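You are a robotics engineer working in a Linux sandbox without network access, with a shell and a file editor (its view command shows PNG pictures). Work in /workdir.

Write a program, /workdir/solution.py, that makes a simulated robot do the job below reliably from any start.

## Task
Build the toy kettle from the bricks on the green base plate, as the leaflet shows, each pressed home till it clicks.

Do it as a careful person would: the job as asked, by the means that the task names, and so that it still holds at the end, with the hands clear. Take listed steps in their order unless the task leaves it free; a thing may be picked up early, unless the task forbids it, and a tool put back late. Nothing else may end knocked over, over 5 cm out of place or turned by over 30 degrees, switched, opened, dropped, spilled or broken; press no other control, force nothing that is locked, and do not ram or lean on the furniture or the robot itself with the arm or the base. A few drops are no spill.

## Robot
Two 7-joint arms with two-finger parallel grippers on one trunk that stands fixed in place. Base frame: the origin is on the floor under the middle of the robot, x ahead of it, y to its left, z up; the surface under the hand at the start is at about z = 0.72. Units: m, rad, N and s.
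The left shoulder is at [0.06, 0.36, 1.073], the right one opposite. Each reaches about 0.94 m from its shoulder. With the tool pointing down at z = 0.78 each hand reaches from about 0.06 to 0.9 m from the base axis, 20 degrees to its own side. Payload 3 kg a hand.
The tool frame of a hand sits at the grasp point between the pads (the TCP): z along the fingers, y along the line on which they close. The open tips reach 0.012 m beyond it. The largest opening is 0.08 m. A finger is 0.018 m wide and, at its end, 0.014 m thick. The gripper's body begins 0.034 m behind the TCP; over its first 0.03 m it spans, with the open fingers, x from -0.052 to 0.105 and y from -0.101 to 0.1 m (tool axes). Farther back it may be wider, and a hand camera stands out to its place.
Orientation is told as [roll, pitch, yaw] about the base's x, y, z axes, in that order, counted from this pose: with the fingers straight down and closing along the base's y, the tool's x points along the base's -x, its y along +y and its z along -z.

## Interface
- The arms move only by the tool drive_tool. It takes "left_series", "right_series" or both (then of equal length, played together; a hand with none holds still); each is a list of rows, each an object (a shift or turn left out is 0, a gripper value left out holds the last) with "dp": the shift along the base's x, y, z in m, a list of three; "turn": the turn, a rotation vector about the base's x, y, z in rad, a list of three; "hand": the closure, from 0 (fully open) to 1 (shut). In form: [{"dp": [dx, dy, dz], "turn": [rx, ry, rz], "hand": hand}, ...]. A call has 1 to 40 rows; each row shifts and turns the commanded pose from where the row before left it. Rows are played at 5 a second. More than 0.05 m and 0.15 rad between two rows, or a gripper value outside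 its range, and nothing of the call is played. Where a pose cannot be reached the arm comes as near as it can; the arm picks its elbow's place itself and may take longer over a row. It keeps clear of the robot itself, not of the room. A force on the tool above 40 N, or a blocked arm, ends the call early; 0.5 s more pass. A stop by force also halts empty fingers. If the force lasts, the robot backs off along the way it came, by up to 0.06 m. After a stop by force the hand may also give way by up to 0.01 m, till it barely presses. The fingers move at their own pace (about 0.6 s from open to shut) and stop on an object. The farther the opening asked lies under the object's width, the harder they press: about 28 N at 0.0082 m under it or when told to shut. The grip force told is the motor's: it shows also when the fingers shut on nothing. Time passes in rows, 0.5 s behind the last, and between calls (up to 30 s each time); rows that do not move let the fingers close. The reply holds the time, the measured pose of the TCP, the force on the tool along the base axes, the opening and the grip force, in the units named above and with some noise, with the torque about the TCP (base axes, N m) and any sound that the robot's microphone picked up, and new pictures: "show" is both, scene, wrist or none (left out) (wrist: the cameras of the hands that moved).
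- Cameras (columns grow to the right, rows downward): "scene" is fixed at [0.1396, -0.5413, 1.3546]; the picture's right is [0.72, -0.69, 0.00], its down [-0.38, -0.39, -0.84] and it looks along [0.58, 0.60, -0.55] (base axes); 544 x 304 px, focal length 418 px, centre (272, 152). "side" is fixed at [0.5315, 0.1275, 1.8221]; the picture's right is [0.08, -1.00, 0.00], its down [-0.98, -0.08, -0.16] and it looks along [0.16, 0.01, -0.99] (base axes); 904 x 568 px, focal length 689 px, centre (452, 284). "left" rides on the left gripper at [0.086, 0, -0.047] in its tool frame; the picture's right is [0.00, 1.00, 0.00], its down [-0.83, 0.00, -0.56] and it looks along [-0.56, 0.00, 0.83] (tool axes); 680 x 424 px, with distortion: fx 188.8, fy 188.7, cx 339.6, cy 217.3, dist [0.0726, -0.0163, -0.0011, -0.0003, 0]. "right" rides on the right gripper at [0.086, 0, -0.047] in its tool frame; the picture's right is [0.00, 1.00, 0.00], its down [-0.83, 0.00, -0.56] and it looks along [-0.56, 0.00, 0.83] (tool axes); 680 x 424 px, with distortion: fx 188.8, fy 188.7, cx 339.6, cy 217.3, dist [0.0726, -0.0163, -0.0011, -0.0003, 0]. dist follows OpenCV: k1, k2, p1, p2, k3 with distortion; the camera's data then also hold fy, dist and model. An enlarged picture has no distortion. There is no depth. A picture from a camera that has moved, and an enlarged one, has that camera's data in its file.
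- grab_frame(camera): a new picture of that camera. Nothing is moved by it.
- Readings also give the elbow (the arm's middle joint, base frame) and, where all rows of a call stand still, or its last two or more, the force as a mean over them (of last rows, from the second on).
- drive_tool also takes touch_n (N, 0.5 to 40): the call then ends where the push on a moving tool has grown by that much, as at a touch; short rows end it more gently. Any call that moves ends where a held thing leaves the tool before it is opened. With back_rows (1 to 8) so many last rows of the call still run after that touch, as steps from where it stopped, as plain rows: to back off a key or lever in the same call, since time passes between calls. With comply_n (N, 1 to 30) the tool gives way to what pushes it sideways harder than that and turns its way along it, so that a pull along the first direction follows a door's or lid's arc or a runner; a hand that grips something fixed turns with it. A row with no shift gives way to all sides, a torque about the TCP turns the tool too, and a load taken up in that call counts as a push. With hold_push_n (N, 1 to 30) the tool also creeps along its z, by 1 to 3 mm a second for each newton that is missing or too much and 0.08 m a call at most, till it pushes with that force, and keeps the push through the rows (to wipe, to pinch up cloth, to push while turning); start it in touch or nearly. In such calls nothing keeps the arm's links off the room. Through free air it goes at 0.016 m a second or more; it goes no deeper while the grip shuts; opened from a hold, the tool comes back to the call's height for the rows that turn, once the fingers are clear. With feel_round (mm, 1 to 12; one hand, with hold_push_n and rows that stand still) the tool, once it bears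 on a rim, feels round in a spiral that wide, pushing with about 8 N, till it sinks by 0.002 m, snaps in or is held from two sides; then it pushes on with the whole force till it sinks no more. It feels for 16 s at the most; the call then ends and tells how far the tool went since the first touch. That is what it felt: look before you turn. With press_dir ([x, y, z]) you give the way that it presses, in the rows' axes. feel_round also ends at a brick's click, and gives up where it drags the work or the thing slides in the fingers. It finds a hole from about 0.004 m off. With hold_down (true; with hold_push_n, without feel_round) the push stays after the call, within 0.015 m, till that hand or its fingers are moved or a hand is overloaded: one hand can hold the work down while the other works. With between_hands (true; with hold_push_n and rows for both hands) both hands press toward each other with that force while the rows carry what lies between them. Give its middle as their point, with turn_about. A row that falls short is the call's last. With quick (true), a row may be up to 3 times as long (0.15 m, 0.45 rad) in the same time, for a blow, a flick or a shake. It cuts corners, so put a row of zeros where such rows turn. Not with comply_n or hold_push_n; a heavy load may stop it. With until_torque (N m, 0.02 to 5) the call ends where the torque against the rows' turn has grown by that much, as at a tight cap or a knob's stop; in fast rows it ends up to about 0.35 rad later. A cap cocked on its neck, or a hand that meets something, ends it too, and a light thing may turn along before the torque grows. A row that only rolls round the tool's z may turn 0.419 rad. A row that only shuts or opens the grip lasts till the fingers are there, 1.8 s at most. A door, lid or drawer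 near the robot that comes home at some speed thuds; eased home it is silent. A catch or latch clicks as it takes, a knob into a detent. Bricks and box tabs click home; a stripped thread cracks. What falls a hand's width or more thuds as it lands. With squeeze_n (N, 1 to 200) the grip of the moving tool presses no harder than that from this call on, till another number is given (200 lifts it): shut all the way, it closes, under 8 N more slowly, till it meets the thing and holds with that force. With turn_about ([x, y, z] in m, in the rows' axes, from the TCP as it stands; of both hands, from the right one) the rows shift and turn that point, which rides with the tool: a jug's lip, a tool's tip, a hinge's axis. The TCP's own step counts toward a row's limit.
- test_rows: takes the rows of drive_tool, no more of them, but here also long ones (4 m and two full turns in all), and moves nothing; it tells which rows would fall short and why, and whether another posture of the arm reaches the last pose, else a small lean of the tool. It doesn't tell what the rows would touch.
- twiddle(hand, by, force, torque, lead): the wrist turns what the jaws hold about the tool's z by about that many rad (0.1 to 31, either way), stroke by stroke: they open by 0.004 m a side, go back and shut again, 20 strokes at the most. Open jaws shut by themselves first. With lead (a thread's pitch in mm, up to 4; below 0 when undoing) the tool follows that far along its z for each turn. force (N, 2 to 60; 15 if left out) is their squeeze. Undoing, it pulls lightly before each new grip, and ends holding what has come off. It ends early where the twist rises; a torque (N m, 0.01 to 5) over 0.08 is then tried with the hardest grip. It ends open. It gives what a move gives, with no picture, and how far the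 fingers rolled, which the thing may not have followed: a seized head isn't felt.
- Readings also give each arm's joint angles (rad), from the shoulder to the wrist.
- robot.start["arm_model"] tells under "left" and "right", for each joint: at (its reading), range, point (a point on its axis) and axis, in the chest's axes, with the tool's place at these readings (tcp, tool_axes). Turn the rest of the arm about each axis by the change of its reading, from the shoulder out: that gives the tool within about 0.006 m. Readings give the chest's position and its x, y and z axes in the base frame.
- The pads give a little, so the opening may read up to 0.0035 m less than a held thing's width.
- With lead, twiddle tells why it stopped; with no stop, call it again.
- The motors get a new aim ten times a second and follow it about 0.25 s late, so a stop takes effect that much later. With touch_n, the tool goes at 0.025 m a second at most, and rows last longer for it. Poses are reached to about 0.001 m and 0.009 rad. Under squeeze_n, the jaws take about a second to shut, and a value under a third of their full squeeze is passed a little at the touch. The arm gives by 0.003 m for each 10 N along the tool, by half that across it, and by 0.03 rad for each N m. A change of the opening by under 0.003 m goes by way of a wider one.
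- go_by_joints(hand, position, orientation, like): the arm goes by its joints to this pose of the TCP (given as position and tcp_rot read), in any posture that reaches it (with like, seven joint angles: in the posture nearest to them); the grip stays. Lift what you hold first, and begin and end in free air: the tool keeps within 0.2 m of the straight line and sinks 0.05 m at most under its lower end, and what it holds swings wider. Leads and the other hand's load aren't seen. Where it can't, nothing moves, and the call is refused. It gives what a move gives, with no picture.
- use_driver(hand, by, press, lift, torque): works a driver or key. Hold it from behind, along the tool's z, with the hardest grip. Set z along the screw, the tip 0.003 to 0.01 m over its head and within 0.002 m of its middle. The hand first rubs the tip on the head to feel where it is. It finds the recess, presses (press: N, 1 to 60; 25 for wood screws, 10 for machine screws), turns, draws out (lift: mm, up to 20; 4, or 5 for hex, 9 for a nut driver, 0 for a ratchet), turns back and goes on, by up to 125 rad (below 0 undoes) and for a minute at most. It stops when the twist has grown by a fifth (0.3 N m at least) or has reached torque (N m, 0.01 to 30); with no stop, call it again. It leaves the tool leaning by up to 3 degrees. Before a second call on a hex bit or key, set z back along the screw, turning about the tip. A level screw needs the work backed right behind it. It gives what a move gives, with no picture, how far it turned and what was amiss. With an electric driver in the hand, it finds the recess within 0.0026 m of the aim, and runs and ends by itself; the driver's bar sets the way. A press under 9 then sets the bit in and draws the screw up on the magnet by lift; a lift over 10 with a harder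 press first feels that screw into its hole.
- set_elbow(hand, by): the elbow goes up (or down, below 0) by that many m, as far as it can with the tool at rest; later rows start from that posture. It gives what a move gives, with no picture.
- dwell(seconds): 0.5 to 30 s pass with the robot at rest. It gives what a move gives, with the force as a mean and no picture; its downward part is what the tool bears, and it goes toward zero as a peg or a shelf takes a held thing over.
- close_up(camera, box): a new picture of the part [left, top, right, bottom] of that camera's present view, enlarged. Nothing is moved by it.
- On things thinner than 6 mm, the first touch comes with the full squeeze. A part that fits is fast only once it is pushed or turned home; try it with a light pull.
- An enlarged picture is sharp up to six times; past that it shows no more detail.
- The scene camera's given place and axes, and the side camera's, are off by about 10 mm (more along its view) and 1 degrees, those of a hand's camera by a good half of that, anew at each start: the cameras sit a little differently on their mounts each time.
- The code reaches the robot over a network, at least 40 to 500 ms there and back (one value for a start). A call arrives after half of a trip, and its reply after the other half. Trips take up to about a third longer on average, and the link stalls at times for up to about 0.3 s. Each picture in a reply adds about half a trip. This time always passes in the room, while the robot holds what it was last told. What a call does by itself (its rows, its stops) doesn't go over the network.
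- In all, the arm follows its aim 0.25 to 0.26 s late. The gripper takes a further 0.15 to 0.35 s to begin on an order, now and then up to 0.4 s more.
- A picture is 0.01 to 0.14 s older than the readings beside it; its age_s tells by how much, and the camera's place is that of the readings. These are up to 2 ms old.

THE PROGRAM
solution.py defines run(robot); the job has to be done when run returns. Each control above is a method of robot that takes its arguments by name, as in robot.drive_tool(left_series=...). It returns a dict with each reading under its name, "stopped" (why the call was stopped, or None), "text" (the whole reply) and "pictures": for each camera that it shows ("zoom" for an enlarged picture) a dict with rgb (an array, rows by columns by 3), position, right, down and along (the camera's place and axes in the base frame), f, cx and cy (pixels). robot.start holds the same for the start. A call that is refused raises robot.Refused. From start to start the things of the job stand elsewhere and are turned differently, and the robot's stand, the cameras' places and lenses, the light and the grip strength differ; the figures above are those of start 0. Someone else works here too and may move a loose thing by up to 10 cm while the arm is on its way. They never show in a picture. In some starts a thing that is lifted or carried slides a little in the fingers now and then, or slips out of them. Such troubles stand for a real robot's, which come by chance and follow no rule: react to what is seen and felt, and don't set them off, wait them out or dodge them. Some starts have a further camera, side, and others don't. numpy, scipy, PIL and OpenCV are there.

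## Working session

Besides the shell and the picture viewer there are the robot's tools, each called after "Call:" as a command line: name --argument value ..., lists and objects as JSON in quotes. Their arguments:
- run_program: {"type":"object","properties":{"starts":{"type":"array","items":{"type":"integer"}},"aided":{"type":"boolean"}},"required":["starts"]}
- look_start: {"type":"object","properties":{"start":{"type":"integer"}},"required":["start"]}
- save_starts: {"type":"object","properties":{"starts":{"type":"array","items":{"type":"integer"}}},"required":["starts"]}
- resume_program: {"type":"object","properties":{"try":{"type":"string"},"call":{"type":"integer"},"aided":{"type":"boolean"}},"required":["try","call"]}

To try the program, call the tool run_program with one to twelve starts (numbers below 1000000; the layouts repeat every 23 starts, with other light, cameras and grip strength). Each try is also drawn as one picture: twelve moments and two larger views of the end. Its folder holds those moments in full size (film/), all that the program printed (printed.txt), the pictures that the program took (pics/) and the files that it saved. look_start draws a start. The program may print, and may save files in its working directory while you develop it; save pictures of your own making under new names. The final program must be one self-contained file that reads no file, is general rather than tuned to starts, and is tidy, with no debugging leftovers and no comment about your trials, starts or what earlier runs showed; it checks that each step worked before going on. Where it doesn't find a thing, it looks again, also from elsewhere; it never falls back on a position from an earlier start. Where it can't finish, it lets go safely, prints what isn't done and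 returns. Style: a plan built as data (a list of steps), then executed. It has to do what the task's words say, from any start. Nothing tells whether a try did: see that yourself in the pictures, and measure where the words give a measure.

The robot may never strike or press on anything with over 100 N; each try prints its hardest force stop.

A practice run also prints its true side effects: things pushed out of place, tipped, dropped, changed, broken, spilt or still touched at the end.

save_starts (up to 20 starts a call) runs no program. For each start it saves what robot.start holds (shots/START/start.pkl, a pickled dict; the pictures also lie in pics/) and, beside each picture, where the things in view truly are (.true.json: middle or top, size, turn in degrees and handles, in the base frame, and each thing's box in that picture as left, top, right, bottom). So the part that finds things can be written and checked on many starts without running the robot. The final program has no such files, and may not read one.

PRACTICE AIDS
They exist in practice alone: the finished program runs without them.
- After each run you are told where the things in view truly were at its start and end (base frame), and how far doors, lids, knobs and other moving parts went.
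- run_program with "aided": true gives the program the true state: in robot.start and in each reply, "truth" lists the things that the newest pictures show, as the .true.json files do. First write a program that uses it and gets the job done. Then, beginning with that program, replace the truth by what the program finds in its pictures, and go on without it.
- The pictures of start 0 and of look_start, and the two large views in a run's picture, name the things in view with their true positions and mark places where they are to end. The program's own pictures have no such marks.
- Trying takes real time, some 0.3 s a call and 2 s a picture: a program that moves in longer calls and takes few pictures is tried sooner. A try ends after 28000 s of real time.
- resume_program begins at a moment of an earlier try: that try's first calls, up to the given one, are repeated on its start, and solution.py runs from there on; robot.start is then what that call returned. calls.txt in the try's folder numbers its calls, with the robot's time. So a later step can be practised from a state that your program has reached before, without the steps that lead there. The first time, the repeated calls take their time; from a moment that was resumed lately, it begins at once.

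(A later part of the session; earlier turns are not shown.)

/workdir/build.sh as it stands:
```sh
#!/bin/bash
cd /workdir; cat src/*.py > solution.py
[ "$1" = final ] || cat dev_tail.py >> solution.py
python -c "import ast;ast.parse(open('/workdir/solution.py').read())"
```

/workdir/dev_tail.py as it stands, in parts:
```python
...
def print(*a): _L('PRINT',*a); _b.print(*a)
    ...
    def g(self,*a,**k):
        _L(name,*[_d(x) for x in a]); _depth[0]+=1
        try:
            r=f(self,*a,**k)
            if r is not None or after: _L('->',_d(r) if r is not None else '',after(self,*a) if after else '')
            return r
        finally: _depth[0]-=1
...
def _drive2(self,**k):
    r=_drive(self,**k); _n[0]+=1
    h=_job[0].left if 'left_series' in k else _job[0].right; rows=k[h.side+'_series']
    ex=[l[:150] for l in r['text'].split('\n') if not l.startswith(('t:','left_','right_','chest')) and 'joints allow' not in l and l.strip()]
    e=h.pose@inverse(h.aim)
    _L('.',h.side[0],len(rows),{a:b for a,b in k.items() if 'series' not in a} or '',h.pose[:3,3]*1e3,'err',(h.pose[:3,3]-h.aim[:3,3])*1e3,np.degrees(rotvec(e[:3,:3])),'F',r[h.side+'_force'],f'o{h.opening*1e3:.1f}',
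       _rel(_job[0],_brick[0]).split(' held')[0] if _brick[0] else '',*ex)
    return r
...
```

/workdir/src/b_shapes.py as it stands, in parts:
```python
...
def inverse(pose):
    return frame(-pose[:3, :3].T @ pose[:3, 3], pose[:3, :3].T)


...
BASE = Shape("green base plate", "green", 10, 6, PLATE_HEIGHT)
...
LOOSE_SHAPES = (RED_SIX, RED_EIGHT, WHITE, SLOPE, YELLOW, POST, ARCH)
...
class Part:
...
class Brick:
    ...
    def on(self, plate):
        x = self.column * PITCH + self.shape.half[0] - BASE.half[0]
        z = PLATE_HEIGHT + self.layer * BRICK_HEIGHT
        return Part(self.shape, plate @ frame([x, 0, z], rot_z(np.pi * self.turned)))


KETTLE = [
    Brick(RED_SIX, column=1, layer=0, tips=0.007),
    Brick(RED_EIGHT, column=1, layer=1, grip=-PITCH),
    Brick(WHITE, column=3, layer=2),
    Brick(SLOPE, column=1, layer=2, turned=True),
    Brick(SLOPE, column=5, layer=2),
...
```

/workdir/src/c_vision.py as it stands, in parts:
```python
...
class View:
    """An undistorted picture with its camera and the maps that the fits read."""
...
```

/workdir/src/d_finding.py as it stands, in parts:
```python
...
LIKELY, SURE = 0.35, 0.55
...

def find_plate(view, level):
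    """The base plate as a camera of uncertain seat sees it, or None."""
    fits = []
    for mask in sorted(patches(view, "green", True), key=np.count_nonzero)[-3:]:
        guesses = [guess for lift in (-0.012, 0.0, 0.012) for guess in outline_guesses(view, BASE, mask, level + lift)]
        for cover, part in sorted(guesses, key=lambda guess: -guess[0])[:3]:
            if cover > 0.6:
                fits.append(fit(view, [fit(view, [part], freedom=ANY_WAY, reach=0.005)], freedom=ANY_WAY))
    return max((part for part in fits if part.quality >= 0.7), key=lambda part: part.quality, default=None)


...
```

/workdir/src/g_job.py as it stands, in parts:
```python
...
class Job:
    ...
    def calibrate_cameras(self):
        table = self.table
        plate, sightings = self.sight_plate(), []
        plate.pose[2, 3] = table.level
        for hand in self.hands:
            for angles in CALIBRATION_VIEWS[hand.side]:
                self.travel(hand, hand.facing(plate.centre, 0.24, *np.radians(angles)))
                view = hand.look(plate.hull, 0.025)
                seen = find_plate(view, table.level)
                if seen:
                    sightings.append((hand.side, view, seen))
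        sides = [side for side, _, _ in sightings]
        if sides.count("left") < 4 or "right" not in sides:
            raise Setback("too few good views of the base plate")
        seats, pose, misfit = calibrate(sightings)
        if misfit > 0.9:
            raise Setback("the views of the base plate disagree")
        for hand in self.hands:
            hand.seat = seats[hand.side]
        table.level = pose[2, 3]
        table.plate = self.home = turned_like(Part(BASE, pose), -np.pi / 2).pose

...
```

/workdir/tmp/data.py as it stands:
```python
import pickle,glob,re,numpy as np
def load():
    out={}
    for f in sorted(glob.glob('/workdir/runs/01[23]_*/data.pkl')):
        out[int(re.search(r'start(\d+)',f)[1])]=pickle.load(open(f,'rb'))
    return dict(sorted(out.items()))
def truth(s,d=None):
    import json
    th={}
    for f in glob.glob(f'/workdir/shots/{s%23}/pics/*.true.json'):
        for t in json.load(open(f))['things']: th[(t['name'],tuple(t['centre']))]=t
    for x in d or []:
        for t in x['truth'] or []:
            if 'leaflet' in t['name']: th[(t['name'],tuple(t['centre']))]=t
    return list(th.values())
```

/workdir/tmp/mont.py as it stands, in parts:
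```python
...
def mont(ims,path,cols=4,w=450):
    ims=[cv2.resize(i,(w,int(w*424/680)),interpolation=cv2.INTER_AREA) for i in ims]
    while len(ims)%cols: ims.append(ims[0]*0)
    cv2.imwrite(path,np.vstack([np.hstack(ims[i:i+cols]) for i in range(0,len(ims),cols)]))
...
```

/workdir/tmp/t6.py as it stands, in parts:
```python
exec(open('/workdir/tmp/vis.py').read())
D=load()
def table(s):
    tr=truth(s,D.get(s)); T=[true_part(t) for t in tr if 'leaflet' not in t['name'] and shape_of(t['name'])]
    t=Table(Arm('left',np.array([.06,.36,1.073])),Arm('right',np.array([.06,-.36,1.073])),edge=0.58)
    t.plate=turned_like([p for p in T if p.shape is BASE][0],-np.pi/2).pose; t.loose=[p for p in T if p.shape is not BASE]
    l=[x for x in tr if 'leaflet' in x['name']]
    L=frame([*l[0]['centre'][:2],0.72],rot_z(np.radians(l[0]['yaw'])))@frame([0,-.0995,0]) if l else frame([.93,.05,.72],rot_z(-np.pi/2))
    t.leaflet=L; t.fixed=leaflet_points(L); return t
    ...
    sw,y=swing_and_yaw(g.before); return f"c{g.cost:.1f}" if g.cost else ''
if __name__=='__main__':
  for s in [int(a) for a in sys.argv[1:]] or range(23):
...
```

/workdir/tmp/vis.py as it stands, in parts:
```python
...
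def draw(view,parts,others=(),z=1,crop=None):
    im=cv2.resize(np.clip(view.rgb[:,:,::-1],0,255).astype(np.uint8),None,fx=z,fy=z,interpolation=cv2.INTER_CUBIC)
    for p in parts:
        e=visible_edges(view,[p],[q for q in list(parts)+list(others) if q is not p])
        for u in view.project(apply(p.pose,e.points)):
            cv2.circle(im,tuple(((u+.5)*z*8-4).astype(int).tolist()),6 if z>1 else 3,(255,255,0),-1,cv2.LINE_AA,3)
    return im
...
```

View /workdir/runs/014_start0/film.png

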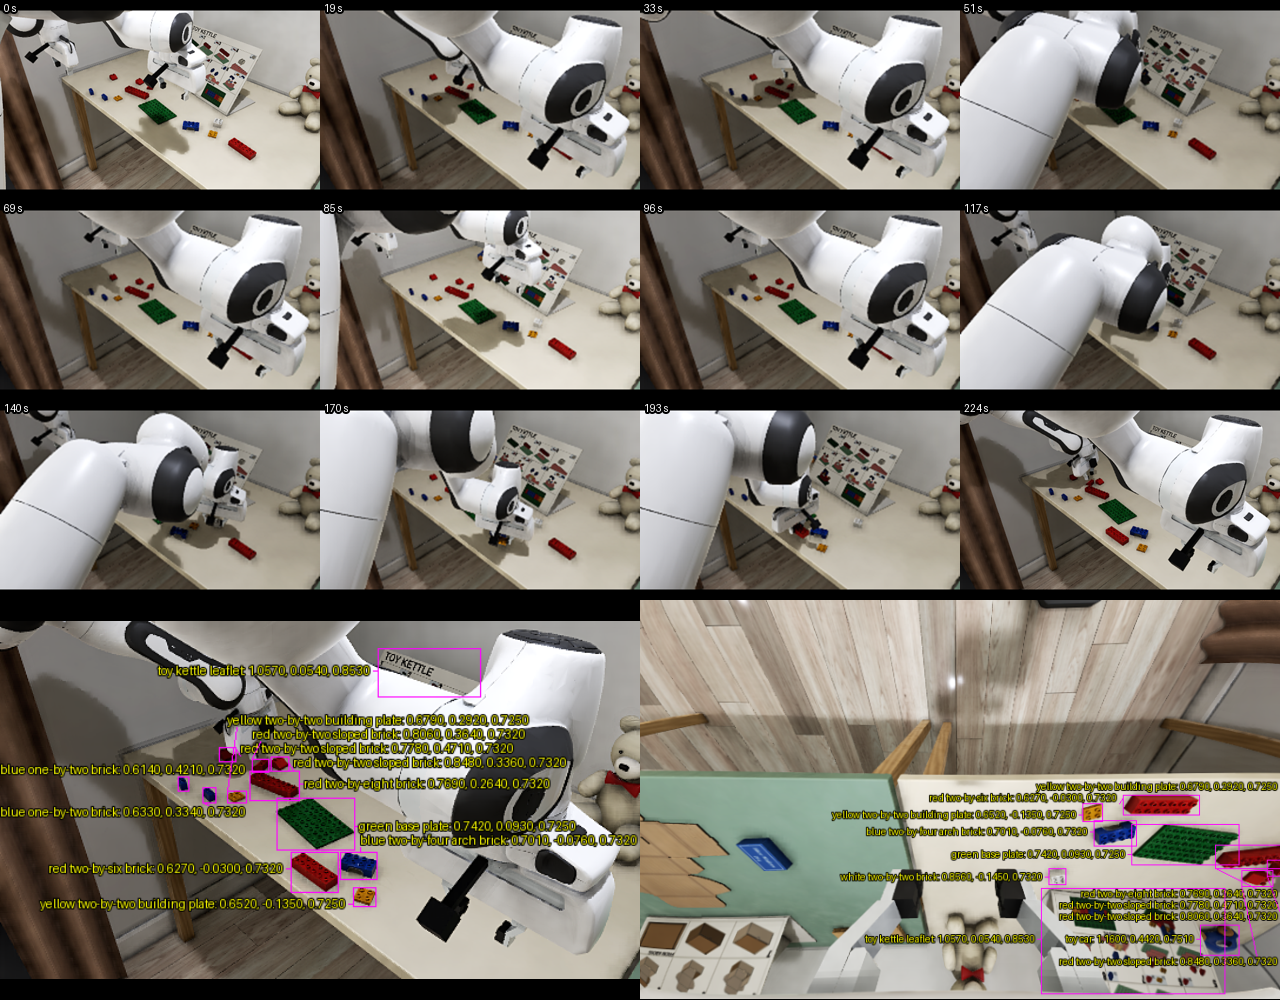

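```bash
cd /workdir && cat > tmp/v.py <<'E'
import sys,pickle,cv2,numpy as np
exec(open('/workdir/tmp/vis.py').read())
def loadview(r):
    rgb=cv2.imdecode(r['jpg'],1)[:,:,::-1]; g=r['given']
    v=View(dict(rgb=rgb,position=g[:3,3],right=g[:3,0],down=g[:3,1],along=g[:3,2],f=r['focal'],cx=r['middle'][0]+.5,cy=r['middle'][1]+.5),inverse(g)@r['pose'],r['occ'])
    v.tool=r['tool']
    v.model=[] if r['plate'] is None else [Part(BASE,r['plate'])]+[b.on(r['plate']) for b in KETTLE[:r['built']]]
    v.loose=[Part(LOOSE_SHAPES[i],p) for i,p in r['loose']]; v.level=r['level']
    v.held=[] if not r['held'] else [Part(LOOSE_SHAPES[r['held'][0]],r['tool']@r['held'][1])]
    return v
def views(run): return pickle.load(open(glob.glob(f'/workdir/runs/{run}*')[0]+'/views.pkl','rb'))
if __name__=='__main__' and len(sys.argv)>2:
    V=views(sys.argv[1]); ims=[]
    for a in sys.argv[2:]:
        v=loadview(V[int(a.rstrip('r'))]); im=draw(v,[] if a[-1]=='r' else v.model+v.loose+v.held)
        cv2.putText(im,a,(5,20),0,.6,(0,0,255),2); ims.append(im)
    mont(ims,'/workdir/tmp/g.png',1 if len(ims)==1 else 2 if len(ims)<7 else 3,680 if len(ims)<5 else 560 if len(ims)<7 else 440)
E
python tmp/v.py 014 0r 37 19r 46; tail -3 runs/014_start0/calls.txt | cut -c1-300
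```

```text
110 220.9 s drive_tool
111 222.5 s drive_tool
112 223.7 s drive_tool
```

View /workdir/tmp/g.png

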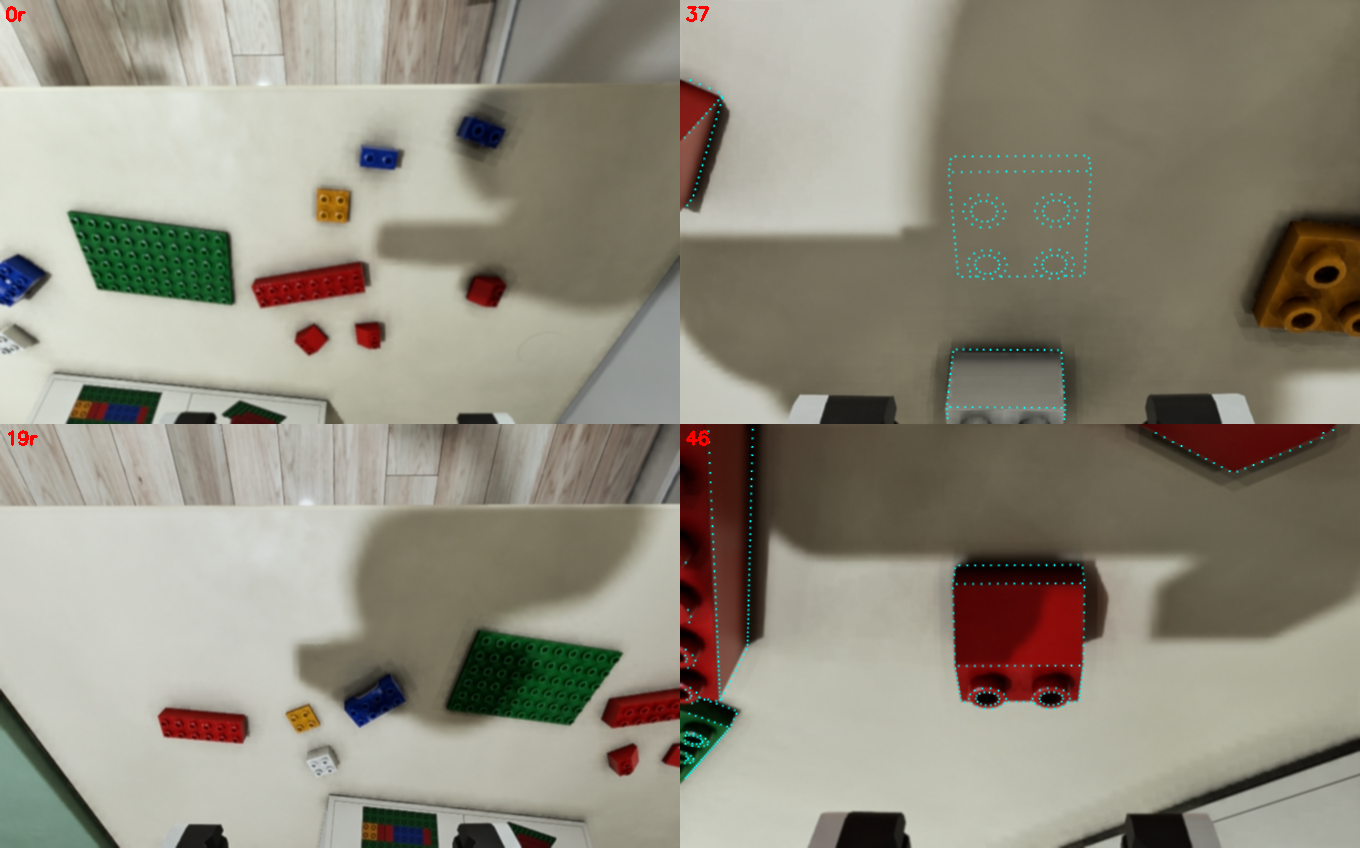

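```bash
cd /workdir && python - <<'E'
s=open('dev_tail.py').read()
s=s.replace("f'o{h.opening*1e3:.1f}',","f'o{h.opening*1e3:.1f}',f\"el{np.array(r[h.side+'_elbow'])} q{np.array(r[h.side+'_joint angles'])}\",")
s=s.replace("ex=[l[:150]","ex=[l.replace('the force on the tool changed by as much as was asked','TOUCH').split('; the commanded')[0][:110]")
open('dev_tail.py','w').write(s)
s=open('src/d_finding.py').read()
s=s.replace("def find_plate(view, level):","def find_plate(view, level, least=SURE):").replace("if part.quality >= 0.7), key","if part.quality >= least), key")
open('src/d_finding.py','w').write(s)
s=open('src/g_job.py').read()
s=s.replace("""                seen = find_plate(view, table.level)
                if seen:
                    sightings""","""                seen = find_plate(view, table.level, 0.7)
                if seen:
                    sightings""")
open('src/g_job.py','w').write(s)
E
./build.sh; python - <<'E'
import pickle,numpy as np
d=pickle.load(open('/workdir/shots/0/start.pkl','rb'))
m=d['arm_model']['left']
print(m if not isinstance(m,dict) else {k:(v if k!='joints' else [(j['range']) for j in v]) for k,v in m.items()})
E
```

```text
{'at': [0.09372, -0.27646, 0.13125, 2.67158, 0.05271, 0.74491, 0.18117], 'range': [[-2.86234, 2.86234], [-1.72788, 1.72788], [-2.86234, 2.86234], [0.10472, 3.03687], [-2.86234, 2.86234], [-0.57596, 3.12414], [-3.64774, 2.07694]], 'point': [[0.06, 0.36, 0.0], [0.06, 0.36, 0.0], [-0.0259, 0.3681, 0.304], [0.0515, 0.35, 0.3263], [0.3663, 0.2879, 0.0999], [0.3663, 0.2879, 0.0999], [0.4529, 0.272, -0.0071]], 'axis': [[0.0, 0.0, -1.0], [0.0936, 0.9956, 0.0], [0.2717, -0.0255, -0.962], [0.218, 0.9753, 0.0357], [-0.6668, 0.1222, 0.7352], [0.1802, 0.9836, -0.0001], [0.0001, 0.0, 1.0]], 'slides': [False, False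, False, False, False, False, False], 'tcp': [0.4529, 0.272, -0.1071], 'tool_axes': [[-1.0, 0.0, 0.0001], [0.0, 1.0, 0.0], [-0.0001, 0.0, -1.0]]}
```

Call:
run_program --starts '[0]'

```text
start 0: the program ran to its end; ended at 380 s after 220 calls; force stops 0; side effects: none; picture: runs/015_start0/film.png
truly, at the start (base frame, m): green base plate middle [0.742, 0.093, 0.725], turned -98.0 degrees; red two-by-six brick middle [0.798, -0.287, 0.732], turned -96.0 degrees; red two-by-eight brick middle [0.769, 0.264, 0.732], turned -79.0 degrees; white two-by-two brick middle [0.856, -0.145, 0.732], turned 112.0 degrees; red two-by-two sloped brick middle [0.778, 0.471, 0.732], turned -94.0 degrees; red two-by-two sloped brick middle [0.855, 0.261, 0.732], turned 124.0 degrees; red two-by-two sloped brick middle [0.848, 0.336, 0.732], turned -83.0 degrees; yellow two-by-two building plate middle [0.792, -0.166, 0.725], turned -67.0 degrees; blue one-by-two brick middle [0.633, 0.334, 0.732], turned 84.0 degrees; blue one-by-two brick middle [0.614, 0.421, 0.732], turned 73.0 degrees; blue two-by-four arch brick middle [0.763, -0.081, 0.732], turned -54.0 degrees; yellow two-by-two building plate middle [0.679, 0.292, 0.725], turned 86.0 degrees
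truly, at the end (base frame, m): green base plate middle [0.742, 0.093, 0.725], turned -98.0 degrees; red two-by-six brick middle [0.616, -0.045, 0.732], turned -90.0 degrees; red two-by-eight brick middle [0.769, 0.264, 0.732], turned -79.0 degrees; white two-by-two brick middle [0.856, -0.145, 0.732], turned 112.0 degrees; red two-by-two sloped brick middle [0.778, 0.471, 0.732], turned -94.0 degrees; red two-by-two sloped brick middle [0.759, 0.342, 0.74], turned 102.0 degrees; red two-by-two sloped brick middle [0.808, 0.375, 0.732], turned -90.0 degrees; yellow two-by-two building plate middle [0.653, -0.135, 0.725], turned -67.0 degrees; blue one-by-two brick middle [0.633, 0.334, 0.732], turned 84.0 degrees; blue one-by-two brick middle [0.614, 0.421, 0.732], turned 73.0 degrees; blue two-by-four arch brick middle [0.7, -0.076, 0.732], turned -67.0 degrees; yellow two-by-two building plate middle [0.679, 0.292, 0.725], turned 86.0 degrees; toy kettle leaflet middle [1.057, 0.054, 0.853], turned -99.0 degrees
Setback while trying to set the red two-by-six brick at column 2: the hand met something on its way
Setback while trying to set the red two-by-six brick at column 2: some loose parts are nowhere to be seen
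Not done: set the red two-by-six brick at column 2; set the red two-by-eight brick at column 2; set the white two-by-two brick at column 4; set the red sloped brick at column 2; set the red sloped brick at column 6; set the yellow two-by-two plate at column 4; set the red sloped brick at column 8; set the blue one-by-two brick at column 3; set the blue one-by-two brick at column 6; set the yellow two-by-two plate at column 9; set the blue arch brick at column 3; slide the model back to where the plate lay; take the hands away
```

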